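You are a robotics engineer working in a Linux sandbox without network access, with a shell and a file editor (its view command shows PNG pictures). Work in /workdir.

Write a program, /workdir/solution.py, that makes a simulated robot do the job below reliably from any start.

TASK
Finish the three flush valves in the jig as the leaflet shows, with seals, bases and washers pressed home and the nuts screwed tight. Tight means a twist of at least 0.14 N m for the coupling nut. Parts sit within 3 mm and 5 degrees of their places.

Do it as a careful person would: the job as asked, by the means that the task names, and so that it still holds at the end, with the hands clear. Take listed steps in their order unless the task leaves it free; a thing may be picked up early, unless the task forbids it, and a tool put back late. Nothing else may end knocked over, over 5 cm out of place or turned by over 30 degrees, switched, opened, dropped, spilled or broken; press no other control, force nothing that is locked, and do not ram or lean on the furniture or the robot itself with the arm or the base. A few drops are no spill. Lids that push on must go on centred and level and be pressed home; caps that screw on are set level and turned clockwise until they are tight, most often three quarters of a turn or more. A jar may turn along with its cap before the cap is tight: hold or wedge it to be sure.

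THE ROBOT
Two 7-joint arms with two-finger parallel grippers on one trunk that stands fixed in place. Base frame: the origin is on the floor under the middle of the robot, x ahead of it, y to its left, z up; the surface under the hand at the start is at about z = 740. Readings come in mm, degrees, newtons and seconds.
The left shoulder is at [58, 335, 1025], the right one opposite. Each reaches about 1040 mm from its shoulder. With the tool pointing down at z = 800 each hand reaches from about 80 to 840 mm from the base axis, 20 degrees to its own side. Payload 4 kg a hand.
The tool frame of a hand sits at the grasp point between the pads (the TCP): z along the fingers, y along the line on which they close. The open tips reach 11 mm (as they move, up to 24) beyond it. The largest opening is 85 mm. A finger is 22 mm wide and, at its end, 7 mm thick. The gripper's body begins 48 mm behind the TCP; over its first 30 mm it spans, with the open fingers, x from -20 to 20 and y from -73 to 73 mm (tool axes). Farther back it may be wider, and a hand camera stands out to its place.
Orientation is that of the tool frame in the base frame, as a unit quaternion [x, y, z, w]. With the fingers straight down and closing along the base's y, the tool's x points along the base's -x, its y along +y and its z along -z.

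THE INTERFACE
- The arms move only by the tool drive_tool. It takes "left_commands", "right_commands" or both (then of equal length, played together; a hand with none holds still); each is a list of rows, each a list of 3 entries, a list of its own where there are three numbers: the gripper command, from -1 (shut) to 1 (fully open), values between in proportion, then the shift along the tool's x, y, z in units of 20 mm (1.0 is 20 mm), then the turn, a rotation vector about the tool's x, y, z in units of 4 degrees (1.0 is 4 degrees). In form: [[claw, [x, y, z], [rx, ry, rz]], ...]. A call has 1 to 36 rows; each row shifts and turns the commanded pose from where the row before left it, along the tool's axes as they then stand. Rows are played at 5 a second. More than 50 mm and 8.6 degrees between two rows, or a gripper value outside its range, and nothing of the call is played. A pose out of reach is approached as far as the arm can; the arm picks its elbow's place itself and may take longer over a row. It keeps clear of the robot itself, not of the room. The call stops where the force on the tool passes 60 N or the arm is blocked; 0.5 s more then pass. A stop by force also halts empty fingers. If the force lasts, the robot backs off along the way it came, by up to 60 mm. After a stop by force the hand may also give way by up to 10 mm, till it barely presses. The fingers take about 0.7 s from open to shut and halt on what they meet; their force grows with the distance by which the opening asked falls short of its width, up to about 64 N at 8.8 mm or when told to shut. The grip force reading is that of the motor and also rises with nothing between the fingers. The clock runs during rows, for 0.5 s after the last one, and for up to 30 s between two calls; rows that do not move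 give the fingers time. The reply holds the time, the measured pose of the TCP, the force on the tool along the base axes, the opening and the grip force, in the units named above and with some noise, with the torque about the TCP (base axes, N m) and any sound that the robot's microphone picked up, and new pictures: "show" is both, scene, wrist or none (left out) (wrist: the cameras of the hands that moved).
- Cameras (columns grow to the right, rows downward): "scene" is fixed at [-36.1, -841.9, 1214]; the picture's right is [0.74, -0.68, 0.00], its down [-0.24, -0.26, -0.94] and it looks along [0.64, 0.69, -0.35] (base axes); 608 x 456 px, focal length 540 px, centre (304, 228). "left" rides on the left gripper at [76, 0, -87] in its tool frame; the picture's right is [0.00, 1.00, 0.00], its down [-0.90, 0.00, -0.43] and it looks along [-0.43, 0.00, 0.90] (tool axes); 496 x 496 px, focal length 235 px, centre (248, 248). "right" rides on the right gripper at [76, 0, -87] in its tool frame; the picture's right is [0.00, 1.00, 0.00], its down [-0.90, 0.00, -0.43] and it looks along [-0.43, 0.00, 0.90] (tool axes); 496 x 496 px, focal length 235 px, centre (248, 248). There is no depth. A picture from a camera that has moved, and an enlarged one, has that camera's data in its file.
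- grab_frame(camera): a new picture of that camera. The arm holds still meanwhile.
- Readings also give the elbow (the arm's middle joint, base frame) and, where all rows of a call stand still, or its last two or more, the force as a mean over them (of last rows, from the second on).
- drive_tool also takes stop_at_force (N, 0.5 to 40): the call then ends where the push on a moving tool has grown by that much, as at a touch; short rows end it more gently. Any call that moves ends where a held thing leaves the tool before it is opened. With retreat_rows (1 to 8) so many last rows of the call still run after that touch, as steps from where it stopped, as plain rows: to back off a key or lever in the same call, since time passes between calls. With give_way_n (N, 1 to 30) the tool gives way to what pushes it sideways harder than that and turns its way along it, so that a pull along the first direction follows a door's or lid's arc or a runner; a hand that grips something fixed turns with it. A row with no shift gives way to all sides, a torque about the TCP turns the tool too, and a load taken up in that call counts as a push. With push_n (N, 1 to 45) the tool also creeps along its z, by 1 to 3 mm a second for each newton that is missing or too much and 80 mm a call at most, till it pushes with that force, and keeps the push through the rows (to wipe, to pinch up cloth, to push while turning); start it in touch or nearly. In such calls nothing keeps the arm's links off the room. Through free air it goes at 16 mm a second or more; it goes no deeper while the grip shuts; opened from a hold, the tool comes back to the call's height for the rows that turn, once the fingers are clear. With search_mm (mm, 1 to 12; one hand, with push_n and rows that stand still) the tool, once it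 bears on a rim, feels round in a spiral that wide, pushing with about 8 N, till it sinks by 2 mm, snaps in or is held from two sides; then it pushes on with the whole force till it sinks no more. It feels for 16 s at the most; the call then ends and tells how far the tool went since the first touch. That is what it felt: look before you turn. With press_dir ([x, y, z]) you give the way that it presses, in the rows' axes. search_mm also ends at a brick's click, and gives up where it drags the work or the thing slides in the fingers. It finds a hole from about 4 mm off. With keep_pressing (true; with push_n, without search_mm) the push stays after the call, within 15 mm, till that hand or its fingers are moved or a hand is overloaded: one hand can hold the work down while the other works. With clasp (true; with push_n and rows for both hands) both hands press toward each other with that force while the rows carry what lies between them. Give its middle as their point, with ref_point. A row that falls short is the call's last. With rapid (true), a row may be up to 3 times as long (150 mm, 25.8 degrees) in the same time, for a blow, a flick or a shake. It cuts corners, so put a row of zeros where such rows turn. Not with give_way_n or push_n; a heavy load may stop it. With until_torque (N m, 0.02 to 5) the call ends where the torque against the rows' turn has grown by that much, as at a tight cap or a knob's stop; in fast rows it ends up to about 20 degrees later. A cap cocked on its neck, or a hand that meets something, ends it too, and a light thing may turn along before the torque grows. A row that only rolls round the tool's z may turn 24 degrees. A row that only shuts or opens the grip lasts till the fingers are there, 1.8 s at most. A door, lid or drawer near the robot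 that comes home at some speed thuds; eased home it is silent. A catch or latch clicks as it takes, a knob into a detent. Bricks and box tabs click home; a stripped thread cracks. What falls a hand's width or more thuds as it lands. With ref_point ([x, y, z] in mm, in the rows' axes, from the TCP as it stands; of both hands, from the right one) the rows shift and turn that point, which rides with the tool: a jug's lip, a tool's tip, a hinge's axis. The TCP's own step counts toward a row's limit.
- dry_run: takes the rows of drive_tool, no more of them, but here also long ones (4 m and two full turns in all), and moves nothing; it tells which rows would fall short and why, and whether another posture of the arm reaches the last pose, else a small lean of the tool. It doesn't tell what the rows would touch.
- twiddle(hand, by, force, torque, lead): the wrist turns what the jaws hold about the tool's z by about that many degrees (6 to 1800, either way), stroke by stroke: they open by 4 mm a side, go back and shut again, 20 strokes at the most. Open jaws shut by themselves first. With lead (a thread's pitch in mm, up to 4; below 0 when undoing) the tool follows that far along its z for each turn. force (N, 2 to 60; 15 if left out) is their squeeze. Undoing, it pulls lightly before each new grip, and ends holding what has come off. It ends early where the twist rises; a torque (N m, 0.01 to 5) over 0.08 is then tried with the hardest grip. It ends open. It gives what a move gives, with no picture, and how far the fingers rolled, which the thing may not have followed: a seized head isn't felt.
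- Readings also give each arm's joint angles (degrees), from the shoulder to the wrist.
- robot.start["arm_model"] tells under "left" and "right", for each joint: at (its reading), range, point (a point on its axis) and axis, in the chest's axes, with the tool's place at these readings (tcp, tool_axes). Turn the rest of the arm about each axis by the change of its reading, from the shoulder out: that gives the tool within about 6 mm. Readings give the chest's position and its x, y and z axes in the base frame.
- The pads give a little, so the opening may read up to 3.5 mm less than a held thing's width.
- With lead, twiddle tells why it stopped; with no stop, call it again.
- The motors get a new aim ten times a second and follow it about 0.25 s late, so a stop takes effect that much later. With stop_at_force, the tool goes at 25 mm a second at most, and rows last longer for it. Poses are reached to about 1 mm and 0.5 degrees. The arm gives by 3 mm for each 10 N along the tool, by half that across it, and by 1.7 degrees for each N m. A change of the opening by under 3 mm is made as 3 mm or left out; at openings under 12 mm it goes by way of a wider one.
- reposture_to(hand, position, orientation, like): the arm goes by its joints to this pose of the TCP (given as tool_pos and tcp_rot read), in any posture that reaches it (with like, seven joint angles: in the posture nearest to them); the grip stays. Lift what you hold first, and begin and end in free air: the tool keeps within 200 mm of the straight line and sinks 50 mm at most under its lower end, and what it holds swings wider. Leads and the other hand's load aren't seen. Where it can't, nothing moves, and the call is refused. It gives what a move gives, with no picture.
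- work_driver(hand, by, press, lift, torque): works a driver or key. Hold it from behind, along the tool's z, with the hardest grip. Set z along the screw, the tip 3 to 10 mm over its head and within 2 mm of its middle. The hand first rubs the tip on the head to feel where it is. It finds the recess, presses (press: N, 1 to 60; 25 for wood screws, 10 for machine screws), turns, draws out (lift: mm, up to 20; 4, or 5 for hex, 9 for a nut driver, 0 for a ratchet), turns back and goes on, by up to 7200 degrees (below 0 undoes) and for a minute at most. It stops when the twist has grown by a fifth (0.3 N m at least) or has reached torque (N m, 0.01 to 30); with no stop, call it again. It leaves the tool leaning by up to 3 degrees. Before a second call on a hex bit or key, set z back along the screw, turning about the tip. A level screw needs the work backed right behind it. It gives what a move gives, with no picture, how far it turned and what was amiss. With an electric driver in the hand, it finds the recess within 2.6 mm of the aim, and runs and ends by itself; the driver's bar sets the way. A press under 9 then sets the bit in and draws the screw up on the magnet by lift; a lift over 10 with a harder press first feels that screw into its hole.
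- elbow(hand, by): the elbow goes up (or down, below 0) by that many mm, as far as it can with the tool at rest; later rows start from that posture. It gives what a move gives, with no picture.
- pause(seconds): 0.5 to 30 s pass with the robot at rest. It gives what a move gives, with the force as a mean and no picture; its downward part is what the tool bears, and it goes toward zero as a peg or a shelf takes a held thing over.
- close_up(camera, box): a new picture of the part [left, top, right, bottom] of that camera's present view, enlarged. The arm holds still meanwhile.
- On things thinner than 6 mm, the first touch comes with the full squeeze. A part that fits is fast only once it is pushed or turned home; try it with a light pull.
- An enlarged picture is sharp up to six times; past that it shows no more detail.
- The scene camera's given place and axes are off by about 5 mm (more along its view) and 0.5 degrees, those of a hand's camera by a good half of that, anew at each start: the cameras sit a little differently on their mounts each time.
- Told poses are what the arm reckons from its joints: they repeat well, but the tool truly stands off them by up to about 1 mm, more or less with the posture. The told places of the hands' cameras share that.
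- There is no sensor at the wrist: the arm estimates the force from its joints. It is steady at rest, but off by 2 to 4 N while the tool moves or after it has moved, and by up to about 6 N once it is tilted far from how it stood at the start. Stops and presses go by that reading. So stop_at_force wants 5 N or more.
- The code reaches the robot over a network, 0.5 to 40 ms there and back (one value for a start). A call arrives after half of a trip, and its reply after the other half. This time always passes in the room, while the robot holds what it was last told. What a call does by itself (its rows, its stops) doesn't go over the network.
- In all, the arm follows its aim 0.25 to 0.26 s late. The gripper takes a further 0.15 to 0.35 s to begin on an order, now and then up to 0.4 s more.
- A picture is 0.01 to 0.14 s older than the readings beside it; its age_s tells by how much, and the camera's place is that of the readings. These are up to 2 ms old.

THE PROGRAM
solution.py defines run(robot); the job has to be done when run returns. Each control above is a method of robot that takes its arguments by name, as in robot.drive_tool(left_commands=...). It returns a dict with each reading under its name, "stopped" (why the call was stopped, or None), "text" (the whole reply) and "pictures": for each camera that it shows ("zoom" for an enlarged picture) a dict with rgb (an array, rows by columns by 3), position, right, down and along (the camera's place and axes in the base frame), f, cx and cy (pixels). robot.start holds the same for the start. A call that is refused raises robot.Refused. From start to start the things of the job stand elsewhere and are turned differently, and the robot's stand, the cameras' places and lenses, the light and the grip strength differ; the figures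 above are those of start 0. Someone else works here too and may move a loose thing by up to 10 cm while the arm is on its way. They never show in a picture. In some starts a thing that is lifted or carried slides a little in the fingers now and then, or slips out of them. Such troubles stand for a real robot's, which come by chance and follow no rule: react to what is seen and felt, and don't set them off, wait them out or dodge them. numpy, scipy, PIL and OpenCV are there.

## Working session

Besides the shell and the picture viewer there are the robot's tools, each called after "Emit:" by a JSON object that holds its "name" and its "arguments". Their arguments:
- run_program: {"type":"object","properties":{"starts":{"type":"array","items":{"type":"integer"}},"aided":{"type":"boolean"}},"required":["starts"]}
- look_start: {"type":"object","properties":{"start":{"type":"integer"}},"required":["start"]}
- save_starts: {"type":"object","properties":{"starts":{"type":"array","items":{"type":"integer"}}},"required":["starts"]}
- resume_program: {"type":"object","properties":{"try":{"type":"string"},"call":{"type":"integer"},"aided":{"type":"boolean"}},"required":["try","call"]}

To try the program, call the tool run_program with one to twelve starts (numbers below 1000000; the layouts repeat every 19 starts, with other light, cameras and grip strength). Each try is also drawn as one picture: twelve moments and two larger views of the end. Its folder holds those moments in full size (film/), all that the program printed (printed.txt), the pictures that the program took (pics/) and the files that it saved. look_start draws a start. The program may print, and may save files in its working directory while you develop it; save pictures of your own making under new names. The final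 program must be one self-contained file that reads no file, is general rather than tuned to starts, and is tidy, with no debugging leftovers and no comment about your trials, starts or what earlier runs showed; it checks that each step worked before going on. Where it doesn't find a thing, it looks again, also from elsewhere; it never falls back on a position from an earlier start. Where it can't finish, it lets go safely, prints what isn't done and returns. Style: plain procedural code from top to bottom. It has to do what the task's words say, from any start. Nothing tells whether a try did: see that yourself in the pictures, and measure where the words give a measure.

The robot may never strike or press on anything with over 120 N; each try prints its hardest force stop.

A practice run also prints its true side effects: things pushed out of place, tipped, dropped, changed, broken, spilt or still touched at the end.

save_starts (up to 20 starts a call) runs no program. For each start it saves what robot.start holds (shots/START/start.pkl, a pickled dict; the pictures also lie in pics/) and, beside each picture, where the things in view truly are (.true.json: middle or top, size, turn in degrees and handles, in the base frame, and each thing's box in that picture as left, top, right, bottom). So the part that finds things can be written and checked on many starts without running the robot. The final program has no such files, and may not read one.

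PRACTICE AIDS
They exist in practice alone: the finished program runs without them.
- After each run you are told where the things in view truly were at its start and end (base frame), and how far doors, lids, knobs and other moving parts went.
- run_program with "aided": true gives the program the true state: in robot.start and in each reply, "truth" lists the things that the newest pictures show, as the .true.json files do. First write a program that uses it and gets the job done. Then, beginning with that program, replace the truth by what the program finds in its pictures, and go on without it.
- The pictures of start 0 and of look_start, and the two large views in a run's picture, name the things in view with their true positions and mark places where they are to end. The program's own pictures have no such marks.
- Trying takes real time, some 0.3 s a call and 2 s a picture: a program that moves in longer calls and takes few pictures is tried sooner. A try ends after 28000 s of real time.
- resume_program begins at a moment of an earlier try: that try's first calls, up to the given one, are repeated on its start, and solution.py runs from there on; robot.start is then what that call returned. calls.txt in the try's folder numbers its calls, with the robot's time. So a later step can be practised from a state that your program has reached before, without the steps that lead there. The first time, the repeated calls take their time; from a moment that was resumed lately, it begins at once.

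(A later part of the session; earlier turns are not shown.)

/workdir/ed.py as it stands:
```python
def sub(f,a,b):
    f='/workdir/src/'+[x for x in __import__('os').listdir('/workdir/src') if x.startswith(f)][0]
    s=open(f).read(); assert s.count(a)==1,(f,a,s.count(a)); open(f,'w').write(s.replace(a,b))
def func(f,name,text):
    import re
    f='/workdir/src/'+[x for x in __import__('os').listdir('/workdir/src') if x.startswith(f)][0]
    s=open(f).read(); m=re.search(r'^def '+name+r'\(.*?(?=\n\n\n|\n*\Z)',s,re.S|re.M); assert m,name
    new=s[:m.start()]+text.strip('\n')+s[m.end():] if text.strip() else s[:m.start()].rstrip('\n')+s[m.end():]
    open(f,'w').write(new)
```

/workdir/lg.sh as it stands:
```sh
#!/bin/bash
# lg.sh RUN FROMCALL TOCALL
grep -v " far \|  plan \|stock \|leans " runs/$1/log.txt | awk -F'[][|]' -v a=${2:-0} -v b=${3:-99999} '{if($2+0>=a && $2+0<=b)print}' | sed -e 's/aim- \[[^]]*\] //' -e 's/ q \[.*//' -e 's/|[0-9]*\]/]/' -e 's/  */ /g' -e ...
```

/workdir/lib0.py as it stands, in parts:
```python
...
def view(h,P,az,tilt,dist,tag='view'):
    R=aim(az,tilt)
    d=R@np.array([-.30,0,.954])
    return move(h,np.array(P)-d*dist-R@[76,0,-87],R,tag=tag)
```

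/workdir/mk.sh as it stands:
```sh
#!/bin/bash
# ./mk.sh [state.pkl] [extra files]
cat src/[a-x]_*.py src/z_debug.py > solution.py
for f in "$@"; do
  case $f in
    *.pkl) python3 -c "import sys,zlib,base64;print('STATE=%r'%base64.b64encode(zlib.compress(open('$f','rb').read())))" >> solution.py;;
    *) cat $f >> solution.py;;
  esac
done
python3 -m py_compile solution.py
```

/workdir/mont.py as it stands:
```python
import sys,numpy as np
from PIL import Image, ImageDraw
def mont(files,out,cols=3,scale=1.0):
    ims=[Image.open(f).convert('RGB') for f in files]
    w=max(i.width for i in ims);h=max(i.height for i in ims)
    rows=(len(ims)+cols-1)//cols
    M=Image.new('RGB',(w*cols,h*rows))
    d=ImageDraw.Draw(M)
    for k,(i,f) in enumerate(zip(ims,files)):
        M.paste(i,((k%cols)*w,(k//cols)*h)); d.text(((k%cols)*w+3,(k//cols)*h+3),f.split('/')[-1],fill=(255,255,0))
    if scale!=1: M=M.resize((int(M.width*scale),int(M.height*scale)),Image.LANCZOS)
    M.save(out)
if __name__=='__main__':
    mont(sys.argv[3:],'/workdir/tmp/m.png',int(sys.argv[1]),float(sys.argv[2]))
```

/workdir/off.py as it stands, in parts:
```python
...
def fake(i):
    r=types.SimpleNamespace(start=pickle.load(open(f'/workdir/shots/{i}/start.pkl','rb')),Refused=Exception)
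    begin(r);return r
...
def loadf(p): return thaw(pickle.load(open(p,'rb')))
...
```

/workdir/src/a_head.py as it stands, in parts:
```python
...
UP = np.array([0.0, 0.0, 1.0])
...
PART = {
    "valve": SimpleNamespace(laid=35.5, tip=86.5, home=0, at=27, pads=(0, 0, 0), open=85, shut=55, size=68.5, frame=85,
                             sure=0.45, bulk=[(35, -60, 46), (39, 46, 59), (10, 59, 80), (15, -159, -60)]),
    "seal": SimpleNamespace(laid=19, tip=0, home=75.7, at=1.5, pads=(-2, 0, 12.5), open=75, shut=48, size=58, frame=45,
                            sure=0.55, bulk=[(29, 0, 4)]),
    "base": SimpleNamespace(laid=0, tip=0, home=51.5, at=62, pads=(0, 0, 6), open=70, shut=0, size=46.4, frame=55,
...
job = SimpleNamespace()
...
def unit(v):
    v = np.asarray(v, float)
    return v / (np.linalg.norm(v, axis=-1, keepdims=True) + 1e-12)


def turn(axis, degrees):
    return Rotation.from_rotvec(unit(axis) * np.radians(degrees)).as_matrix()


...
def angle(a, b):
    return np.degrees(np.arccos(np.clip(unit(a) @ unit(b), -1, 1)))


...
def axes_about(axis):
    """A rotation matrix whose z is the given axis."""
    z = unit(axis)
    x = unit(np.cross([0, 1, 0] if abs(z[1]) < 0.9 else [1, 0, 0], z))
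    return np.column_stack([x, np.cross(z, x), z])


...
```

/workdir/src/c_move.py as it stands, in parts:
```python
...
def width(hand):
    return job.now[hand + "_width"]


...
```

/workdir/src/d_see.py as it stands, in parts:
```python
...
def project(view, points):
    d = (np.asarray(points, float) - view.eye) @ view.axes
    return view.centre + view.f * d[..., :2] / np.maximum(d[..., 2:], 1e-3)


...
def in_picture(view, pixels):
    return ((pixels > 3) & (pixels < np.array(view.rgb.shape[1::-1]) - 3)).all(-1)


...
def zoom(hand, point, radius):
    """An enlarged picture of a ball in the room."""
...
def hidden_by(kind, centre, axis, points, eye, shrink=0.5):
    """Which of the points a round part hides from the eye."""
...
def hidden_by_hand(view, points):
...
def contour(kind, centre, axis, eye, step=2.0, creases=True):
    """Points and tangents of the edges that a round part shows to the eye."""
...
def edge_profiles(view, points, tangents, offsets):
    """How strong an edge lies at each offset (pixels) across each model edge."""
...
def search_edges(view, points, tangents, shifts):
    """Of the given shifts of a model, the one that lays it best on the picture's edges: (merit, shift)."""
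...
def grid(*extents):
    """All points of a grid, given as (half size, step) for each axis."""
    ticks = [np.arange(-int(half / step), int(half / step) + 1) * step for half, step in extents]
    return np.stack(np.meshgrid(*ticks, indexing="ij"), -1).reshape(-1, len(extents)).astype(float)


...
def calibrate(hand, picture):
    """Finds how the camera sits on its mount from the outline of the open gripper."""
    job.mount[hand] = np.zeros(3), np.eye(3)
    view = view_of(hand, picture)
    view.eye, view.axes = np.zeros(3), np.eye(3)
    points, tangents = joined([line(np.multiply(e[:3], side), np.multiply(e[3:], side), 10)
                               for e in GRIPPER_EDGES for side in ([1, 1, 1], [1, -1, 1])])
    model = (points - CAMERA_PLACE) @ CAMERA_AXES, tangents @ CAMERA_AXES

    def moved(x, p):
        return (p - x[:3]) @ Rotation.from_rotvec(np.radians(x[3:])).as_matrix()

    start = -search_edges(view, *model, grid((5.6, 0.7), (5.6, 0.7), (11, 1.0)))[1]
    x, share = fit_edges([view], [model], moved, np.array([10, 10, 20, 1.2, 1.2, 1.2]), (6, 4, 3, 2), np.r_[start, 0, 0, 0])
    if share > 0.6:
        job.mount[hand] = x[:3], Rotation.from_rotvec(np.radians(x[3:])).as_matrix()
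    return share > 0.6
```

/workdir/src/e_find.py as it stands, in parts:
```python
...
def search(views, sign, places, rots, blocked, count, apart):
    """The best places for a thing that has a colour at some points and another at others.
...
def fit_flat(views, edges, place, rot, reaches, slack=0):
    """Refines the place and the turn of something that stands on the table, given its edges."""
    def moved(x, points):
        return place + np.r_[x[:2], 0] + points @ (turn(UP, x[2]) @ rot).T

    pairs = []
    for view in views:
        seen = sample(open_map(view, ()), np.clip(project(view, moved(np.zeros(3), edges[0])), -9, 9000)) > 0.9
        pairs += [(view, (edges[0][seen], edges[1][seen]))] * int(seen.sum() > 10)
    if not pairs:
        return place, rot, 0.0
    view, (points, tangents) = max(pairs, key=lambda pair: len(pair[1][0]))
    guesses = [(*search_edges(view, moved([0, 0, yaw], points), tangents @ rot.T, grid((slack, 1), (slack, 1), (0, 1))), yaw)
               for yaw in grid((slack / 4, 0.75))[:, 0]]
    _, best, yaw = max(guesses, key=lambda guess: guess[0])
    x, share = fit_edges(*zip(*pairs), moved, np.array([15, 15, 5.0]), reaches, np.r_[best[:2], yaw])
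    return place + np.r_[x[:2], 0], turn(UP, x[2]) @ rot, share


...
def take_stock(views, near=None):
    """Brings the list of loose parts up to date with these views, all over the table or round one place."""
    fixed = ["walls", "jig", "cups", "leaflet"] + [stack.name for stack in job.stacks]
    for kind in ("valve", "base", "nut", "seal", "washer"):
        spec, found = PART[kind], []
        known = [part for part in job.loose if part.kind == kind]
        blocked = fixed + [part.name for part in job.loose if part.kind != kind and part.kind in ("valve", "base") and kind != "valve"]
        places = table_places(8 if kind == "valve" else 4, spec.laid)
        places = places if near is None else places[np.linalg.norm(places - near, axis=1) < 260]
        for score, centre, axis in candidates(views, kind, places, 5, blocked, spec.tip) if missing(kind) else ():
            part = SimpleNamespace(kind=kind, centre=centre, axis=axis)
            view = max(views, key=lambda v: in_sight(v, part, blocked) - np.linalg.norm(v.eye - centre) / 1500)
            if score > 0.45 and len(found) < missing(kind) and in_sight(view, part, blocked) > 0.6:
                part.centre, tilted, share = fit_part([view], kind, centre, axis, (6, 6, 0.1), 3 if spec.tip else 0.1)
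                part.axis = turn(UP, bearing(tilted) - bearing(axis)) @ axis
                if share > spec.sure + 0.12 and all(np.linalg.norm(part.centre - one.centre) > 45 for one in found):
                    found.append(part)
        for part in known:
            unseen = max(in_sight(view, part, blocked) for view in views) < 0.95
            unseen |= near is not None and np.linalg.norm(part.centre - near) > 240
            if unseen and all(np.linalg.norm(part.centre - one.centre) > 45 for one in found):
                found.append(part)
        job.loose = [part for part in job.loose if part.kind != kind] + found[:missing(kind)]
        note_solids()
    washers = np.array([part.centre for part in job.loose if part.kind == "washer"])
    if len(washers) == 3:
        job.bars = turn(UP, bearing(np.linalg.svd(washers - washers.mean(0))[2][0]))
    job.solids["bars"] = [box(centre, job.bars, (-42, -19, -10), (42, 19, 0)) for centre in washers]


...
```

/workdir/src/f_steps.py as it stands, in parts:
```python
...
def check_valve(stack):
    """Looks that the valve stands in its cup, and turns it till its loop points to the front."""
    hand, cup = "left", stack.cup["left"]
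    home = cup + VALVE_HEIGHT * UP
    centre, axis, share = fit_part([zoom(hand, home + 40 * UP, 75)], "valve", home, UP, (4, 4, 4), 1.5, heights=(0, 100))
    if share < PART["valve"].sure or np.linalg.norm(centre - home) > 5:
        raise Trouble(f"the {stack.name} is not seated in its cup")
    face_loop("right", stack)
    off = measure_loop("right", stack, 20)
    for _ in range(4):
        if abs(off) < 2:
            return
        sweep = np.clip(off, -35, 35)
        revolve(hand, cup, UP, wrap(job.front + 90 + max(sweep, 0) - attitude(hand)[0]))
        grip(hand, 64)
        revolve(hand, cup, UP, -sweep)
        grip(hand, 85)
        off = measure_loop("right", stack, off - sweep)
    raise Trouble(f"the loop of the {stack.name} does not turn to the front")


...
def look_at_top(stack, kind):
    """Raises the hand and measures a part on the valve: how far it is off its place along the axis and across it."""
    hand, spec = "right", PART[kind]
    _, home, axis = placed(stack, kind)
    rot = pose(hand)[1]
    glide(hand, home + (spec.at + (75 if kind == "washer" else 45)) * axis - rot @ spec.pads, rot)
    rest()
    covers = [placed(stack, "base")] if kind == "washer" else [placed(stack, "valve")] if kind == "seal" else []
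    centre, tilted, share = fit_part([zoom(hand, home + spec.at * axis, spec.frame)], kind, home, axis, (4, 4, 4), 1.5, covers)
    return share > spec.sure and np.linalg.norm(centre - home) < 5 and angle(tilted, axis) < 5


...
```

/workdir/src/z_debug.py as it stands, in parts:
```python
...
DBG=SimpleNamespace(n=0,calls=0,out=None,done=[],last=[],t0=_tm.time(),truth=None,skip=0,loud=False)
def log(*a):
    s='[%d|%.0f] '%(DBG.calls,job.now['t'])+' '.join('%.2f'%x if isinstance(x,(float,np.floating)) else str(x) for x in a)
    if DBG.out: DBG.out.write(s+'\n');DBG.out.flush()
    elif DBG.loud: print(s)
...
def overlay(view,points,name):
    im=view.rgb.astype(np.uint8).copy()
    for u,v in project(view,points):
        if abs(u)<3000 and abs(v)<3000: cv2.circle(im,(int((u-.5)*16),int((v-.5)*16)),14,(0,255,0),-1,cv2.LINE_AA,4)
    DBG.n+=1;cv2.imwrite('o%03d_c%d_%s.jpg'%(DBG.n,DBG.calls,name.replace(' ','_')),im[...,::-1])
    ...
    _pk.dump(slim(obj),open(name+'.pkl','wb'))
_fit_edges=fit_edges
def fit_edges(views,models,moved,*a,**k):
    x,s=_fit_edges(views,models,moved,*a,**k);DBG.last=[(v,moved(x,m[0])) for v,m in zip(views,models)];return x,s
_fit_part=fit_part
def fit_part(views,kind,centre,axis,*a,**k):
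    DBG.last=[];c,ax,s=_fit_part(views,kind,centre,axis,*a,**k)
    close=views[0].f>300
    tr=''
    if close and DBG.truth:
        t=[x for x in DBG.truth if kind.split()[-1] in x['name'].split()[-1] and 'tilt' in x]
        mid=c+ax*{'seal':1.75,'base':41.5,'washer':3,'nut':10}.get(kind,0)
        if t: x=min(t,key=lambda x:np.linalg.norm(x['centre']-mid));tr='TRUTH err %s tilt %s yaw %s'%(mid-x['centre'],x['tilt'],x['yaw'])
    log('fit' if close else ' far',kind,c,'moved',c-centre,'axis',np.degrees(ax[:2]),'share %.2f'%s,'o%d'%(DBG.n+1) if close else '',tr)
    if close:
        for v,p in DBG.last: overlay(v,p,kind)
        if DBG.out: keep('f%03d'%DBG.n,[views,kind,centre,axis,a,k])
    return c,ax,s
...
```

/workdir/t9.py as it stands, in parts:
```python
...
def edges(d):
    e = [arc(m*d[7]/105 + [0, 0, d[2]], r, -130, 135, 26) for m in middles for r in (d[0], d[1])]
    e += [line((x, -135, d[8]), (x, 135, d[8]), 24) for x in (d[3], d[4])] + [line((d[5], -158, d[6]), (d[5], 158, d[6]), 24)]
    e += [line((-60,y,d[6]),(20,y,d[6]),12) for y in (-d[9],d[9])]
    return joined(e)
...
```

```bash
cd /workdir && awk -F'[][|]' '{if($2+0>=364 && $2+0<=520)print}' runs/036_start10/log.txt | grep "stock\|fit washer\|TROUBLE\|grip 57\|>>\|hold\|=====" | sed -e 's/aim- \[[^]]*\] //' -e 's/ q \[.*//' -e 's/  */ /g' -e 's/; the commanded.*got//' -e 's/the force on the tool changed by as much as was asked/touch/' -e 's/ n([^)]*)//g' | cut -c1-150; sed -n '367,373p;390,396p' runs/036_start10/calls.txt | tr '\n' ';'
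```

```text
[366|648] grip 57 r [ 385. -214.8 774. ] hd 104 ln 25 F [-0.2, -0.8, 2.9] w 57.20 ff 0.90
[370|653] >> reposture_to heard: thud F 
[374|664] fit washer [ 437.9 104.5 1067.5] moved [-6.6 -2.9 -1.5] axis [-7.1 -1.4] share 0.10 o62 TRUTH err [ 54.5 315.5 311.4] tilt 0 yaw -90.0
[374|664] fit washer [ 437.9 105.1 1063.1] moved [-6.6 -2.3 -5.9] axis [-9. -4.1] share 0.13 o63 TRUTH err [ 54.4 315.9 307. ] tilt 0 yaw -90.0
[374|664] TROUBLE the washer cannot be made out in the right hand
[376|667] ===== fit_push left valve washer real 749 cpu 75
[382|680] stock w(376,-427) w(380,-320) w(381,-213)
[385|686] fit washer [ 380.4 -318.6 755.7] moved [-0. 1. -0.3] axis [-0. 0.] share 0.98 o64 TRUTH err [-1.6 -0.6 -0.3] tilt 0 yaw -92.0
[389|691] grip 57 r [ 381.5 -322.7 773.5] hd 97 ln 25 F [-0.4, 0.6, 2.8] w 57.60 ff 1.40
[397|707] fit washer [ 437.3 104.9 1070.1] moved [-6.9 -2.3 1.3] axis [-8.6 -3.3] share 0.07 o65 TRUTH err [ 53.8 315.7 314.1] tilt 0 yaw -90.0
[397|707] fit washer [ 436.4 104.8 1073.8] moved [-7.7 -2.4 5. ] axis [15.4 6.3] share 0.15 o66 TRUTH err [ 54.2 316.1 317.7] tilt 0 yaw -90.0
[397|707] TROUBLE the washer cannot be made out in the right hand
[399|710] ===== fit_push left valve washer real 779 cpu 79
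[404|723] stock w(380,-319) w(381,-212) w(377,-426)
[407|728] fit washer [ 381. -211.1 755.6] moved [-0.5 1. -0.4] axis [-0. -0.] share 0.99 o67 TRUTH err [-2. -0.1 -0.4] tilt 0 yaw -90.0
[410|732] grip 57 r [ 381.8 -214.8 774.1] hd 105 ln 25 F [0.8, 0.9, 2.2] w 57.20 ff 0.80
[418|748] fit washer [ 443.1 107.4 1070.5] moved [-0.7 0.3 1.4] axis [-1.6 -1.9] share 0.94 o68 TRUTH err [-0. -0.7 0.5] tilt 0 yaw -168.0
[418|748] hold [-3.1 -0.3 14.2] lean 22.9 roll 1.1
[423|752] >> drive_tool stopped in row 20 (right hand): touch F [0.4, -0.3, 1.7] 
[429|762] >> drive_tool stopped in row 6 (right hand): touch F [-0.8, -0.6, 2.7] 
[432|768] >> drive_tool heard: snap F [-1.9, -2.0, 27.1] 27
[440|776] fit washer [501.6 135.4 994.8] moved [ 0.7 1.3 -1.4] axis [0.3 0.1] share 0.97 o72 TRUTH err [-0.4 -0.6 -1.2] tilt 1 yaw -168.0
[440|776] ===== fit_push middle valve washer real 846 cpu 83
[445|788] stock w(380,-319) w(377,-427)
[448|793] fit washer [ 379.7 -318.2 755.6] moved [-0.6 1. -0.4] axis [-0. 0.] share 0.98 o73 TRUTH err [-2.3 -0.2 -0.4] tilt 0 yaw -93.0
[452|798] grip 57 r [ 379.3 -322.8 773.3] hd 96 ln 25 F [-1.4, 0.5, 2.4] w 56.80 ff 1.10
[459|814] fit washer [ 443.8 3.3 1070.3] moved [-1. 1.2 1.4] axis [-3. -0.9] share 0.91 o74 TRUTH err [-0.3 -0.7 1.3] tilt 0 yaw -165.0
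[459|814] hold [-1.9 -0.7 13.7] lean 21.8 roll -0.7
[465|819] >> drive_tool stopped in row 20 (right hand): touch F [0.5, -0.5, 1.9] 
[471|828] >> drive_tool stopped in row 6 (right hand): touch F [0.2, -0.2, 1.2] 
[472|830] >> drive_tool heard: snap F [-0.9, -1.2, 14.9] 15
[479|838] fit washer [500.3 28.6 995. ] moved [-0.1 -0.5 -0.7] axis [0.2 0.1] share 1.00 o78 TRUTH err [-0.7 -1.4 -1. ] tilt 0 yaw -165.0
[479|838] ===== fit_push right valve washer real 904 cpu 87
[484|849] stock w(376,-427)
[487|854] fit washer [ 376.4 -425.8 755.6] moved [ 0.1 1.1 -0.4] axis [-0. 0.] share 0.99 o79 TRUTH err [-1.6 0.2 -0.4] tilt 0 yaw -92.0
[491|859] grip 57 r [ 375.3 -429.4 773.8] hd 73 ln 25 F [0.2, 0.0, 2.0] w 57.20 ff 0.70
[498|872] fit washer [ 443.3 -102.2 1069.3] moved [-0.5 0.5 0.6] axis [-2.7 1.8] share 0.99 o80 TRUTH err [-0.8 -0.1 -0.7] tilt 0 yaw -140.0
[498|872] hold [-3.1 -0.8 14.7] lean 23.8 roll -2.8
[503|877] >> drive_tool stopped in row 20 (right hand): touch F [0.1, 0.7, 1.3] 
[509|886] >> drive_tool stopped in row 6 (right hand): touch F [-2.0, -0.4, 2.6] 
[511|890] >> drive_tool heard: snap F [-3.1, -3.2, 20.9] 21
[518|897] fit washer [498.6 -77.1 994.8] moved [-0.6 -1. -0.4] axis [-0.1 0.2] share 1.00 o84 TRUTH err [-0.4 -1.1 -1.2] tilt 1 yaw -143.0
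[518|897] ===== fit_nut right valve real 954 cpu 89
367 648.6 s drive_tool;368 650.1 s drive_tool;369 652.6 s reposture_to;370 656.8 s reposture_to;371 661.0 s reposture_to;372 662.5 s reposture_to;373 663.5 s pause;390 691.7 s drive_tool;391 693.0 s drive_tool;392 695.7 s reposture_to;393 700.2 s reposture_to;394 704.6 s reposture_to;395 706.1 s reposture_to;396 707.1 s pause;
```

```bash
cd /workdir && for a in "3 409 432" "12 361 384"; do set -- $a; echo == $1; ./lg.sh 036_start$1 $2 $3 170 | grep -v "fit base\|=====" | sed -e 's/; the commanded.*got//' -e 's/the force on the tool changed by as much as was asked/touch/' ; done; grep -h "\] hold \[" runs/036*/log.txt | awk '{print}' | sed 's/.*hold//' | tr -d '[]' | awk '$3>12.6{printf "%s,%s,%s,%s,%s  ",$1,$2,$3,$5,$7}'
```

```text
== 3
[416] TROUBLE the washer does not go onto the middle valve
[417] travel r [439.2 4.3 1091.8] hd 25 ln 23 F [-2.3, -0.8, -0.1] w 63.20 ff 24.20
[419] fit washer [443.4 4.7 1075.] moved [0.1 0.5 7.2] axis [-10.6 -4.4] share 0.55 o75 TRUTH err [-1.2 -0.6 3.9] tilt 17 yaw -169.0
[419] fit washer [444.3 5. 1071.5] moved [1.1 0.8 3.7] axis [-16.2 -6.8] share 0.95 o76 TRUTH err [-0.5 -0.4 0.4] tilt 17 yaw -169.0
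[419] hold [-3.1 0.6 17.4] lean 4.5 roll 2.0
[424] lower 2.0 r [502.1 32.1 1018.3] hd 25 ln 4 F [-0.6, -0.9, 2.8] w 63.20 ff 24.10
[424] press False r [502.1 32.1 1018.3] hd 25 ln 4 F [-0.6, -0.9, 2.8] w 63.20 ff 24.10
[425] grip 78 r [501.1 31.5 1018.5] hd 25 ln 4 F [-0.7, -0.4, 1.9] w 77.90 ff 0.00
[427] grip 50 r [505.6 34.3 1041.8] hd 25 ln 4 F [-3.0, -1.8, -0.4] w 50.00 ff 0.00
[432] >> drive_tool heard: snap F [-2.3, -0.5, 20.7] 21
== 12
[368] TROUBLE the washer does not go onto the left valve
[369] travel r [441. 58.7 1088.5] hd 25 ln 24 F [0.3, 2.4, -0.1] w 63.40 ff 25.60
[371] fit washer [446.6 59.1 1072.5] moved [-0.6 0.3 4.7] axis [-1.7 4.2] share 0.95 o66 TRUTH err [0.6 -0.7 0.5] tilt 5 yaw -169.0
[371] hold [-0.8 0.8 13.9] lean 24.2 roll -0.4
[377] lower 4.8 r [496.6 83.3 1016.5] hd 25 ln 24 F [1.4, 0.7, 1.7] w 63.40 ff 25.70
[377] press False r [496.6 83.3 1016.5] hd 25 ln 24 F [1.4, 0.7, 1.7] w 63.40 ff 25.70
[378] grip 78 r [496.6 83.3 1016.4] hd 25 ln 24 F [1.6, 0.8, 0.9] w 78.10 ff 0.00
[380] grip 50 r [501.3 84.3 1043.2] hd 25 ln 24 F [1.8, 1.3, -0.2] w 50.00 ff 0.00
-1.9,1.,12.8,25.5,1.6  -1.,1.,14.4,27.5,-0.7  -1.1,0.8,14.4,26.6,-0.7  -2.8,1.2,14.1,23.7,1.8  -1.6,1.1,14.8,23.4,-1.0  -1.8,0.9,15.4,24.1,-3.4  -3.3,-0.4,12.9,25.7,0.8  -3.1,-0.3,14.2,22.9,1.1  -1.9,-0.7,13.7,21.8,-0.7  -3.1,-0.8,14.7,23.8,-2.8  -2.8,-0.5,13.8,24.5,-1.0  -0.8,0.5,13.7,26.3,-2.5  -0.9,0.4,13.8,26.1,-2.2  -1.5,0.1,13.5,26.3,-2.0  -2.4,-0.3,15.5,23.7,-3.2  -1.,-0.1,14.9,23.3,-2.6  -2.7,-0.,15.5,24.4,-3.0  -0.6,0.9,13.1,25.9,-0.8  -1.,0.6,13.3,24.9,-1.1  -2.3,1.2,18.3,23.9,4.1  -0.8,0.8,13.9,24.2,-0.4  -1.5,1.,14.5,22.5,1.0  -2.2,0.6,15.5,24.1,-3.4  -2.1,-0.6,13.4,25.5,-1.5  -1.1,-0.7,14.4,25.6,-1.2  -2.5,-0.5,13.4,25.4,-1.0  -2.1,-0.8,15.,24.1,-3.2  -2.7,-0.6,14.8,23.8,-0.9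  -6.,-0.8,20.8,23.2,-2.4  -1.8,-0.4,12.9,26.0,-0.8  -3.,-0.6,13.7,25.8,1.0  -3.1,-0.3,13.,26.2,-1.5  -2.7,-0.6,14.7,24.0,-3.2  -3.5,-0.9,15.3,23.5,-3.1  -3.2,-0.9,14.2,24.0,-3.6  -3.5,0.9,13.5,25.8,0.1  -1.4,1.,14.7,25.8,-0.1  -2.2,1.3,13.7,28.2,-1.4  -2.4,0.9,15.4,24.2,-3.5  -1.4,1.2,14.8,23.2,-2.3  -2.1,0.7,15.2,24.0,-3.0  -1.3,1.1,12.7,24.5,0.5  -0.4,1.,12.7,24.9,-0.2  -2.3,0.2,12.7,26.1,2.2  -2.7,0.6,14.9,23.3,2.7  -4.8,0.8,20.5,22.0,2.6  -3.1,0.6,17.4,4.5,2.0  -2.3,0.5,12.9,24.6,-0.5  -1.9,1.,12.8,26.1,-0.3  -1.4,1.4,13.1,26.4,1.2  -1.2,1.4,12.9,24.7,-1.5  -1.,0.9,13.2,26.1,-0.1  -0.3,1.1,14.1,23.1,-1.9  -1.3,0.8,13.6,24.9,-1.3  -1.6,1.3,15.8,23.6,1.1  -2.,0.8,16.2,24.2,-3.2  -2.9,0.8,13.6,24.7,1.9  -1.4,0.7,14.,25.3,-0.7  -1.4,0.7,14.7,26.8,-0.3  -1.4,0.6,14.2,26.5,-1.0  -0.9,0.6,15.5,23.6,0.6  -2.7,0.4,15.5,25.0,-3.8  -2.2,0.3,15.4,24.8,-3.2  -2.,0.3,13.3,26.0,-0.0  -0.6,0.5,13.7,26.1,-1.4  -1.6,0.3,14.2,25.8,-0.5  -2.3,0.2,15.7,23.9,-2.7  -2.2,0.,15.6,24.2,-3.0  -1.9,0.2,14.6,23.4,-2.8  -1.5,0.8,13.,37.3,-0.5  
```

```bash
cd /workdir && cat x_once.py; ls runs/036_start10/state_3*; cat > x_t.py <<'E'
PART['washer'].shut=51;PART['washer'].size=57
def holding(hand):
    held = job.held[hand]
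    return bool(held) and not held.lost and (held.kind=='washer' or abs(width(hand) - PART[held.kind].size) < 4.5)
def fit_nut(s): raise SystemError
E
./mk.sh runs/036_start10/state_356.pkl x_t.py
```

```text
def _attempt(step,*a): return step(*a)
runs/036_start10/state_314.pkl
runs/036_start10/state_323.pkl
runs/036_start10/state_33.pkl
runs/036_start10/state_355.pkl
runs/036_start10/state_376.pkl
runs/036_start10/state_399.pklTraceback (most recent call last):
  File "<string>", line 1, in <module>
    import sys,zlib,base64;print('STATE=%r'%base64.b64encode(zlib.compress(open('runs/036_start10/state_356.pkl','rb').read())))
                                                                           ~~~~^^^^^^^^^^^^^^^^^^^^^^^^^^^^^^^^^^^^^^^
FileNotFoundError: [Errno 2] No such file or directory: 'runs/036_start10/state_356.pkl'
```

```bash
cd /workdir && ./mk.sh runs/036_start10/state_355.pkl x_t.py
```

```text
(no output)
```

Emit:
{"name": "resume_program", "arguments": {"try": "036_start10", "call": 355, "aided": true}}

```text
start 10: the program ran to its end; ended at 1013 s after 232 calls; force stops 0; side effects: none; picture: runs/037_start10/film.png
truly, at the start (base frame, mm): unsealed flush valve middle [449.0, 485.0, 776.0], turned -91.0 degrees; unsealed flush valve middle [461.0, 374.0, 776.0], turned -88.0 degrees; unsealed flush valve middle [473.0, 263.0, 776.0], turned -85.0 degrees; orange seal middle [296.0, -207.0, 761.0], turned -92.0 degrees; valve base middle [687.0, -24.0, 782.0], turned -68.0 degrees; rubber washer middle [386.0, -211.0, 759.0], turned -92.0 degrees; coupling nut middle [382.0, -21.0, 750.0], turned 62.0 degrees; orange seal middle [292.0, -315.0, 761.0], turned -92.0 degrees; valve base middle [526.0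, -255.0, 782.0], turned -79.0 degrees; rubber washer middle [382.0, -319.0, 759.0], turned -92.0 degrees; coupling nut middle [781.0, -362.0, 750.0], turned 53.0 degrees; orange seal middle [288.0, -423.0, 761.0], turned -92.0 degrees; valve base middle [547.0, -432.0, 782.0], turned -65.0 degrees; rubber washer middle [378.0, -426.0, 759.0], turned -92.0 degrees; coupling nut middle [626.0, -188.0, 750.0], turned -113.0 degrees; unsealed valve stem middle [461.0, 262.0, 775.0], slid to -0.0 (shut 0.0, open -32.0)
truly, at the end (base frame, mm): unsealed flush valve middle [500.0, 135.0, 909.0], turned 180.0 degrees; unsealed flush valve middle [500.0, 30.0, 909.0], turned 177.0 degrees; unsealed flush valve middle [500.0, -75.0, 909.0], turned 176.0 degrees; valve base middle [502.0, 135.0, 1003.0], turned -62.0 degrees; rubber washer middle [502.0, 135.0, 999.0], turned -166.0 degrees; coupling nut middle [382.0, -21.0, 750.0], turned 62.0 degrees; orange seal middle [501.0, 29.0, 987.0], turned 142.0 degrees; valve base middle [501.0, 29.0, 1003.0], turned -84.0 degrees; rubber washer middle [501.0, 29.0, 999.0], turned -169.0 degrees; coupling nut middle [781.0, -362.0, 750.0], turned 53.0 degrees; orange seal middle [500.0, -75.0, 987.0], turned 170.0 degrees; valve base middle [500.0, -75.0, 1003.0], turned -62.0 degrees; rubber washer middle [912.0, -123.0, 743.0], turned -147.0 degrees; coupling nut middle [626.0, -188.0, 750.0], turned -113.0 degrees; unsealed valve stem middle [500.0, -75.0, 896.0], slid to -0.3 (shut 0.0, open -32.0); unsealed valve stem middle [499.0, 135.0, 897.0], slid to -0.2 (shut 0.0, open -32.0)
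truly, parts that move: unsealed valve stem slides from 0 (shut) to -32 (open) mm: -0 at the start, -32 to 0.1 on the way, -0.2 at the end
Trouble: the washer does not go onto the right valve
Trouble: the washer cannot be made out in the right hand
Trouble: no washer can be found within reach
Trouble: no washer can be found within reach
Trouble: no washer can be found within reach
CRASH Trouble('giving up') attempt
steps done 11 real 802 s
```

```bash
cd /workdir && sed -i 's/grep -v " far \\|/grep -v "\\]  far \\|/' lg.sh && sed -i 's/| cut -c1/| sed -e "s\/; the commanded.*got\/\/" -e "s\/the force on the tool changed by as much as was asked\/touch\/" | cut -c1/' lg.sh && ./lg.sh 037_start10 355 475 150 | grep "fit washer\|TROUBLE\|grip 51\|>>\|hold\|lower"
```

```text
[363] fit washer [384. -210.9 755.7] moved [-0.3 1.1 -0.3] axis [-0. 0.] share 0.98 o1 TRUTH err [-2. 0.1 -0.3] tilt 0 yaw -92.0
[367] grip 51 r [384.7 -215. 773.6] hd 103 ln 25 F [1.3, -0.3, 3.8] w 51.60 ff 2.40
[375] fit washer [444.8 108.2 1062.9] moved [0.6 0.9 -5.5] axis [-2.4 -1.4] share 0.93 o2 TRUTH err [-0.3 -0.9 0.9] tilt 0 yaw -166.0
[375] hold [-4. -0.3 20.7] lean 22.6 roll 0.2
[381] >> drive_tool stopped in row 8 (right hand): touch F [-0.9, 0.1, 1.6] 
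[382] lower -3.0 r [497.1 133.7 1016.8] hd 25 ln 22 F [0.6, -0.6, 6.5] w 62.80 ff 52.90
[390] >> drive_tool stopped in row 6 (right hand): touch F [-0.2, 0.3, 3.7] 
[392] >> drive_tool heard: snap F [-0.4, -0.7, 18.4] 21
[393] >> drive_tool stopped in row 1 (right hand): the held thing left the tool F [0.1, 0.8, 2.0] 
[398] fit washer [501.7 134. 994.8] moved [0.9 -0.1 -1.4] axis [0.3 0.2] share 0.99 o6 TRUTH err [-0.3 -1. -1.2] tilt 1 yaw -166.0
[406] fit washer [379.9 -318.7 755.7] moved [-0.2 0.6 -0.3] axis [-0. -0.] share 0.98 o7 TRUTH err [-2.1 -0.7 -0.3] tilt 0 yaw -92.0
[409] grip 51 r [380.3 -322.4 774.2] hd 96 ln 25 F [-0.5, -0.2, 1.7] w 51.60 ff 2.00
[416] fit washer [444.8 3. 1070.1] moved [-0.4 0. 1.8] axis [-3.7 1.6] share 0.93 o8 TRUTH err [-0.4 -0.9 0.1] tilt 1 yaw -163.0
[416] hold [-2.8 -0.5 13.9] lean 22.4 roll -2.5
[422] >> drive_tool stopped in row 5 (right hand): touch F [0.0, -0.2, 0.1] 
[423] >> drive_tool stopped in row 4 (right hand): touch F [-0.7, -0.4, 1.9] 
[424] >> drive_tool stopped in row 10 (right hand): touch F [1.2, 0.4, 0.7] 
[425] >> drive_tool stopped in row 9 (right hand): touch F [-0.4, -0.9, 2.2] 
[425] lower 5.2 r [499.4 26.4 1017.6] hd 25 ln 22 F [-0.4, -0.9, 2.2] w 62.40 ff 50.90
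[431] >> drive_tool stopped in row 6 (right hand): touch F [0.8, -0.2, 4.4] 
[432] >> drive_tool heard: snap F [0.3, -1.5, 14.9] 15
[439] fit washer [500.1 27.8 994.9] moved [-0.5 -1.1 -0.6] axis [0.3 -0.1] share 1.00 o12 TRUTH err [-0.9 -1.2 -1.1] tilt 1 yaw -169.0
[447] fit washer [376.5 -426.1 755.6] moved [-0. 1. -0.4] axis [-0. 0.] share 0.97 o13 TRUTH err [-1.5 -0.1 -0.4] tilt 0 yaw -92.0
[451] grip 51 r [375.9 -429.3 774.5] hd 71 ln 25 F [-0.2, -1.8, 3.1] w 51.60 ff 2.30
[458] fit washer [443.1 -102.8 1069.9] moved [-0.1 0.1 0.8] axis [-4.7 5.2] share 0.94 o14 TRUTH err [-1.1 -0.6 -0.2] tilt 0 yaw -139.0
[458] hold [-3.6 -1. 15.1] lean 23.3 roll -6.5
[464] >> drive_tool stopped in row 13 (right hand): touch F [-1.5, -0.1, 2.1] 
[465] >> drive_tool stopped in row 4 (right hand): touch F [-0.5, -0.4, 2.9] 
[466] TROUBLE the washer does not go onto the right valve
[469] fit washer [437.2 -103.8 1058.9] moved [-7.4 -2.6 -8.1] axis [5.7 0.8] share 0.31 o18 TRUTH err [-9.5 0.3 -36.2] tilt 6 yaw -143.0
[469] fit washer [435.7 -104.9 1058.5] moved [-8.8 -3.7 -8.4] axis [-1.2 -6.3] share 0.53 o19 TRUTH err [-11.3 -1.2 -36.5] tilt 6 yaw -143.0
[469] TROUBLE the washer cannot be made out in the right hand
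[470] >> drive_tool heard: thud, thud F [-1.2, 1.4, 1.7] 
```

```bash
cd /workdir && ./lg.sh 036_start3 409 417 150 | grep ">>\|travel"; ./lg.sh 036_start12 361 369 150 | grep ">>\|travel"; ./lg.sh 037_start10 459 468 150 | grep ">>\|travel\|grip"; python3 mont.py 4 0.6 runs/037_start10/o002*.jpg runs/037_start10/o014*.jpg runs/037_start10/o019*.jpg runs/036_start3/o071*.jpg
```

```text
[414] >> drive_tool stopped in row 9 (right hand): touch F [-3.0, -1.3, 1.3] 
[415] >> drive_tool stopped in row 4 (right hand): touch F [-2.4, -1.6, 0.6] 
[417] travel r [439.2 4.3 1091.8] hd 25 ln 23 F [-2.3, -0.8, -0.1] w 63.20 ff 24.20
[366] >> drive_tool stopped in row 8 (right hand): touch F [1.2, 1.9, -0.6] 
[367] >> drive_tool stopped in row 4 (right hand): touch F [0.6, 0.2, -0.5] 
[369] travel r [441. 58.7 1088.5] hd 25 ln 24 F [0.3, 2.4, -0.1] w 63.40 ff 25.60
[464] >> drive_tool stopped in row 13 (right hand): touch F [-1.5, -0.1, 2.1] 
[465] >> drive_tool stopped in row 4 (right hand): touch F [-0.5, -0.4, 2.9] 
[467] travel r [443.2 -105. 1085.1] hd 25 ln 24 F [-0.9, 1.1, 1.7] w 62.40 ff 53.10
```

View /workdir/tmp/m.png

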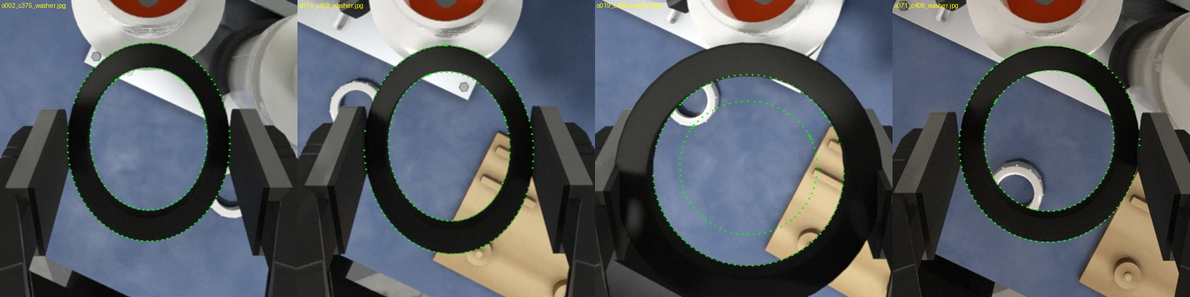

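```bash
cd /workdir && cat > holds.py <<'E'
import re,sys,glob,numpy as np
for d in sorted(glob.glob(f'runs/{sys.argv[1]}_*'),key=lambda p:int(p.split('start')[1])):
    L=open(d+'/log.txt').read().split('\n');out=[]
    for i,l in enumerate(L):
        if re.search(r'\] hold \[',l):
            j=i-1
            m=re.search(r'fit (hanging valve|\w+) .*moved \[(.*?)\] axis \[(.*?)\] share (\S+).*?(tilt (\d+))?( yaw|$)',L[j])
            mv=np.array(m[2].split(),float);ax=np.array(m[3].split(),float)
            if np.linalg.norm(mv)>3.3 or np.linalg.norm(ax)>5 or (m[6] and int(m[6])>2): out.append('%s@%s %s ax%.0f t%s'%(m[1][-6:],l[1:l.index('|')],np.round(mv).astype(int),np.linalg.norm(ax),m[6]))
    print(d[5:],'; '.join(out))
E
python3 holds.py 036; grep -c "thud" runs/036*/log.txt | grep -v ":0"
```

```text
036_start1 
036_start2 nut@605 [ 0 -1 -4] ax2 t0
036_start3 seal@198 [-1  0  0] ax2 t3; base@332 [ 0 -2 -6] ax0 t1; washer@408 [ 1 -2 -6] ax4 t2; washer@419 [1 1 4] ax18 t17; nut@604 [-1 -3 10] ax5 t5
runs/036_start10/log.txt:1Traceback (most recent call last):
  File "/workdir/holds.py", line 8, in <module>
    mv=np.array(m[2].split(),float);ax=np.array(m[3].split(),float)
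                ~^^^
TypeError: 'NoneType' object is not subscriptable
```

```bash
cd /workdir && sed -i 's/            mv=np.array/            if not m: continue\n            mv=np.array/' holds.py && python3 holds.py 036; ./lg.sh 036_start3 596 625 150 | grep -v "fit base"
```

```text
036_start1 
036_start2 nut@605 [ 0 -1 -4] ax2 t0
036_start3 seal@198 [-1  0  0] ax2 t3; base@332 [ 0 -2 -6] ax0 t1; washer@408 [ 1 -2 -6] ax4 t2; washer@419 [1 1 4] ax18 t17; nut@604 [-1 -3 10] ax5 t5
036_start4 
036_start5  valve@86 [-1 -3  0] ax4 t4; seal@192 [ 2 -1  0] ax3 t3; seal@222 [2 0 0] ax2 t3; nut@486 [-4 -5 -5] ax23 t1
036_start7 
036_start8  valve@87 [-1  0  3] ax4 t3
036_start10 nut@548 [0 1 1] ax5 t3
036_start11 
036_start12  valve@87 [-1 -3  0] ax4 t3; base@257 [ 0 -1 -8] ax0 t0; washer@371 [-1  0  5] ax5 t5
036_start14 base@325 [-2 -2 -5] ax1 t1; washer@446 [ 0  0 -7] ax4 t1; nut@497 [0 0 6] ax2 t3
036_start15 
[596] travel l [396.5 30.2 810.9] hd -0 ln 49 F [-1.4, -0.1, 0.9] w 44.70 ff 0.00
[599] grip 0 l [456.7 30.9 782.] hd -0 ln 49 F [-2.3, 0.5, -0.1] w 4.80 ff 42.30
[602] travel r [455.8 -16.2 1092.7] hd 45 ln 25 F [-2.2, -3.0, 0.2] w 57.10 ff 42.40
[604] fit nut [456.1 -15.7 1078.2] moved [-1.2 -3.2 9.5] axis [3.7 3.8] share 0.87 o97 TRUTH err [-0.3 -0. -0.8] tilt 5 yaw 82.0
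[604] hold [1. -0. 2.1] lean 29.9 roll -0.2
[610] >> drive_tool stopped in row 7 (right hand): touch F [-1.2, -0.6, 2.3] 
[610] lower 5.2 r [498. 27. 1052.9] hd 45 ln 30 F [-1.2, -0.6, 2.3] w 57.10 ff 42.30
[610] strokes (np.int64(85), np.int64(-15))
[612] stroke 59.91 -0.02 5.67 [494.1 29.1 1062.] 4.80
[616] stroke 160.29 -0.13 5.11 [495.3 29.1 1060.8] 4.80
[620] stroke 260.33 0.14 4.55 [494.7 30.3 1060.3] 4.80
[624] stroke 360.46 -0.07 4.00 [495. 30.2 1059.3] 4.80
```

```bash
cd /workdir && cat > e1.py <<'E'
from ed import *
func('d','search_edges','''
def edge_merits(view, points, tangents, shifts):
    """For each of the given shifts of a model, how well it lays the model on the picture's edges."""
    jumps = project(view, points + shifts[:, None]) - project(view, points)
    reach = np.ceil(np.linalg.norm(jumps, axis=2).max()) + 2
    _, across, strength = edge_profiles(view, points, tangents, np.arange(-reach, reach + 0.1, 0.5))
    strength = cv2.GaussianBlur(np.sqrt(np.clip(strength - 1.5, 0, 25)).astype(np.float32), (0, 1), 2.5)
    return strength[np.arange(len(points)), np.round(2 * ((jumps * across).sum(2) + reach)).astype(int)].mean(1)
''')
func('d','fit_part','''
def fit_part(view, kind, centre, axis, slack=(4, 4, 2), lean=2.0, covers=(), heights=(-1000, 1000),
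             frame=np.eye(3), tip=0, squash=0.0, tries=5):
    """Refines the place of a round part: (centre, axis, share of its outline that was found).

    slack is how far off it may be along the axes of frame, tip how far it may be tipped about the
    frame's y and lean how far otherwise. squash is by what share it is narrower along that y, covers
    are parts that may hide it, heights is the stretch of it that counts, and tries the number of
    first guesses that are followed up."""
    def visible(centre, axis):
        points, tangents = contour(kind, centre, axis, view.eye)
        points -= squash * np.outer((points - centre) @ frame[:, 1], frame[:, 1])
        height = (points - centre) @ axis
        keep = in_picture(view, project(view, points)) & (height >= heights[0]) & (height <= heights[1])
        keep &= ~hidden_by_hand(view, points)
        for cover in covers:
            keep &= ~hidden_by(*cover, points, view.eye, -1.0)
        return points[keep], tangents[keep]

    def refine(centre, axis):
        def moved(x, points):
            spin = Rotation.from_rotvec(np.radians(axes_about(axis)[:, :2] @ x[3:])).as_matrix()
            return middle + (points - middle) @ spin.T + frame @ x[:3]

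        for reaches in ((7, 5), (4, 3, 2.5)):
            model = visible(centre, axis)
            if len(model[0]) < 20:
                return centre, axis, 0.0
            middle = centre + axis * np.mean((model[0] - centre) @ axis)
            x, share = fit_edges([view], [model], moved, np.r_[np.clip(slack / 2, 0.02, 4), lean, lean], reaches)
            centre, axis = moved(x, centre), unit(moved(x, centre + axis) - moved(x, centre))
        return centre, axis, share

    centre, axis, slack = np.array(centre, float), unit(axis), np.array(slack, float)
    points, _ = visible(centre, axis)
    if len(points) < 20:
        return centre, axis, 0.0
    height = np.mean((points - centre) @ axis)
    pivot, tips = centre + height * axis, grid((tip, 2.0))[:, 0]
    shifts = grid(*[(s, np.clip(s / 7, 0.6, 1.2)) for s in slack]) @ frame.T
    axes = [turn(frame[:, 1], degrees) @ axis for degrees in tips]
    merits = np.array([edge_merits(view, *visible(pivot - height * one, one), shifts) for one in axes])
    merits -= merits.max() * (0.002 * np.linalg.norm(shifts, axis=1) + 0.003 * abs(tips)[:, None])
    fits = []
    for _ in range(tries):
        i, j = np.unravel_index(merits.argmax(), merits.shape)
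        fits.append(refine(pivot + shifts[j] - height * axes[i], axes[i]))
        merits[np.hypot(np.linalg.norm(shifts - shifts[j], axis=1), 0.3 * (tips - tips[i])[:, None]) < 3] = -1
        if fits[-1][2] > 0.88 or merits.max() < 0:
            break
    DBG.fits=fits
    return max(fits, key=lambda fit: fit[2] - 0.005 * angle(fit[1], axis))
''')
sub('d','''    start = -search_edges(view, *model, grid((5.6, 0.7), (5.6, 0.7), (11, 1.0)))[1]
''','''    shifts = grid((5.6, 0.7), (5.6, 0.7), (11, 1.0))
    start = -shifts[edge_merits(view, *model, shifts).argmax()]
''')
sub('e','''    guesses = [(*search_edges(view, moved([0, 0, yaw], points), tangents @ rot.T, grid((slack, 1), (slack, 1), (0, 1))), yaw)
               for yaw in grid((slack / 4, 0.75))[:, 0]]
    _, best, yaw = max(guesses, key=lambda guess: guess[0])
    x, share = fit_edges(*zip(*pairs), moved, np.array([15, 15, 5.0]), reaches, np.r_[best[:2], yaw])
''','''    shifts, yaws = grid((slack, 1), (slack, 1), (0, 1)), grid((slack / 4, 0.75))[:, 0]
    merits = np.array([edge_merits(view, moved([0, 0, yaw], points), tangents @ rot.T, shifts) for yaw in yaws])
    i, j = np.unravel_index(merits.argmax(), merits.shape)
    x, share = fit_edges(*zip(*pairs), moved, np.array([15, 15, 5.0]), reaches, np.r_[shifts[j, :2], yaws[i]])
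''')
import re
for f in ('e_find','f_steps'):
    p=f'/workdir/src/{f}.py';s=open(p).read()
    s=s.replace('fit_part([view],','fit_part(view,').replace('fit_part([zoom(hand, home + 40 * UP, 75)],','fit_part(zoom(hand, home + 40 * UP, 75),').replace('fit_part([zoom(hand, home + spec.at * axis, spec.frame)],','fit_part(zoom(hand, home + spec.at * axis, spec.frame),')
    open(p,'w').write(s)
sub('e','(6, 6, 0.1), 3 if spec.tip else 0.1)','(6, 6, 0.1), 3 if spec.tip else 0.1, tries=2)')
sub('z','''def fit_part(views,kind,centre,axis,*a,**k):
    DBG.last=[];c,ax,s=_fit_part(views,kind,centre,axis,*a,**k)
''','''def fit_part(view,kind,centre,axis,*a,**k):
    views=[view];c,ax,s=_fit_part(view,kind,centre,axis,*a,**k)
''')
sub('z','''        for v,p in DBG.last: overlay(v,p,kind)
''','''        overlay(view,contour(kind,c,ax,view.eye)[0],kind)
''')
sub('z','''_fit_edges=fit_edges
def fit_edges(views,models,moved,*a,**k):
    x,s=_fit_edges(views,models,moved,*a,**k);DBG.last=[(v,moved(x,m[0])) for v,m in zip(views,models)];return x,s
''','')
E
python3 e1.py; grep -n "fit_part(\[" src/*.py; cat > reg.py <<'E'
import re,glob,numpy as np
MID={'seal':1.75,'base':41.5,'washer':3,'nut':10}
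def cases(pat):
    """(run, call, first fit number, kind, logged share, truth middle, truth tilt, is in-hand)"""
    out=[]
    for d in sorted(glob.glob(f'runs/{pat}')):
        L=open(d+'/log.txt').read().split('\n');prev=None
        for i,l in enumerate(L):
            m=re.search(r'^\[(\d+)\|\d+\] fit (hanging valve|\w+) \[(.*?)\] moved \[(.*?)\] axis \[(.*?)\] share (\S+) o(\d+) TRUTH err \[(.*?)\] tilt (\d+)',l)
            if not m or prev==(m[1],m[2]): continue
            prev=(m[1],m[2])
            c,ax,err=[np.array(m[k].split(),float) for k in(3,5,8)];ax=np.radians(ax);ax=np.r_[ax,np.sqrt(max(1-ax@ax,0))]
            hold=any(re.search(r'^\['+m[1]+r'\|\d+\] (hold |TROUBLE .* hand)',x) for x in L[i:i+4])
            out.append(dict(d=d,call=int(m[1]),n=int(m[7]),kind=m[2],share=float(m[6]),mid=c+ax*MID.get(m[2],0)-err,tilt=int(m[9]),hold=hold,err=err))
    return out
E
cat > t1.py <<'E'
exec(open('off.py').read()); fake(0); from reg import *
import sys,time
kind=sys.argv[1];t=time.time();rows=[]
for c in cases('03[567]_*'):
    if not c['hold'] or c['kind']!=kind: continue
    views,k,centre,axis,a,kw=loadf('%s/f%03d.pkl'%(c['d'],c['n']))
    slack,lean,covers,heights,rot,tip,squash=a
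    cc,ax,s=_fit_part(views[0],k,centre,axis,(9,1,12),float(sys.argv[2]),(),heights,rot,int(sys.argv[3]),squash)
    e=cc+ax*MID.get(k,0)-c['mid'];tl=angle(ax,UP)
    rows.append([*e,tl-c['tilt'],s,len(DBG.fits)])
    if np.linalg.norm(e)>2.6 or abs(tl-c['tilt'])>2.5 or s<.7: print(c['d'][5:],c['call'],c['n'],'err',e,'tilt %.1f/%d'%(tl,c['tilt']),[round(f[2],2) for f in DBG.fits],c['share'])
rows=np.array(rows);np.set_printoptions(precision=2);print(kind,len(rows),'median',np.median(rows,0),'mad',np.median(abs(rows-np.median(rows,0)),0),'%.0fs'%(time.time()-t))
E
python3 t1.py base 2 16 & python3 t1.py nut 2 16; wait
```

```text
036_start2 605 96 err [ 0.5 -0.4 -0.8] tilt 0.6/0 [0.61, 0.5, 0.37, 0.43, 0.38] 0.58
036_start5 486 79 err [ 1.7  0.6 -0.9] tilt 2.2/1 [0.48, 0.34, 0.45, 0.68, 0.33] 0.54
036_start7 729 106 err [ 1.5 -0.3 -0.5] tilt 1.2/1 [0.65, 0.68, 0.45, 0.65, 0.32] 0.66
nut 37 median [ 0.35 -0.27 -0.7   0.38  0.8   5.  ] mad [0.63 0.34 0.28 0.17 0.04 0.  ] 44s
base 44 median [ 0.29 -0.37 -0.5   0.29  0.92  1.  ] mad [0.49 0.47 0.23 0.13 0.02 0.  ] 53s
```

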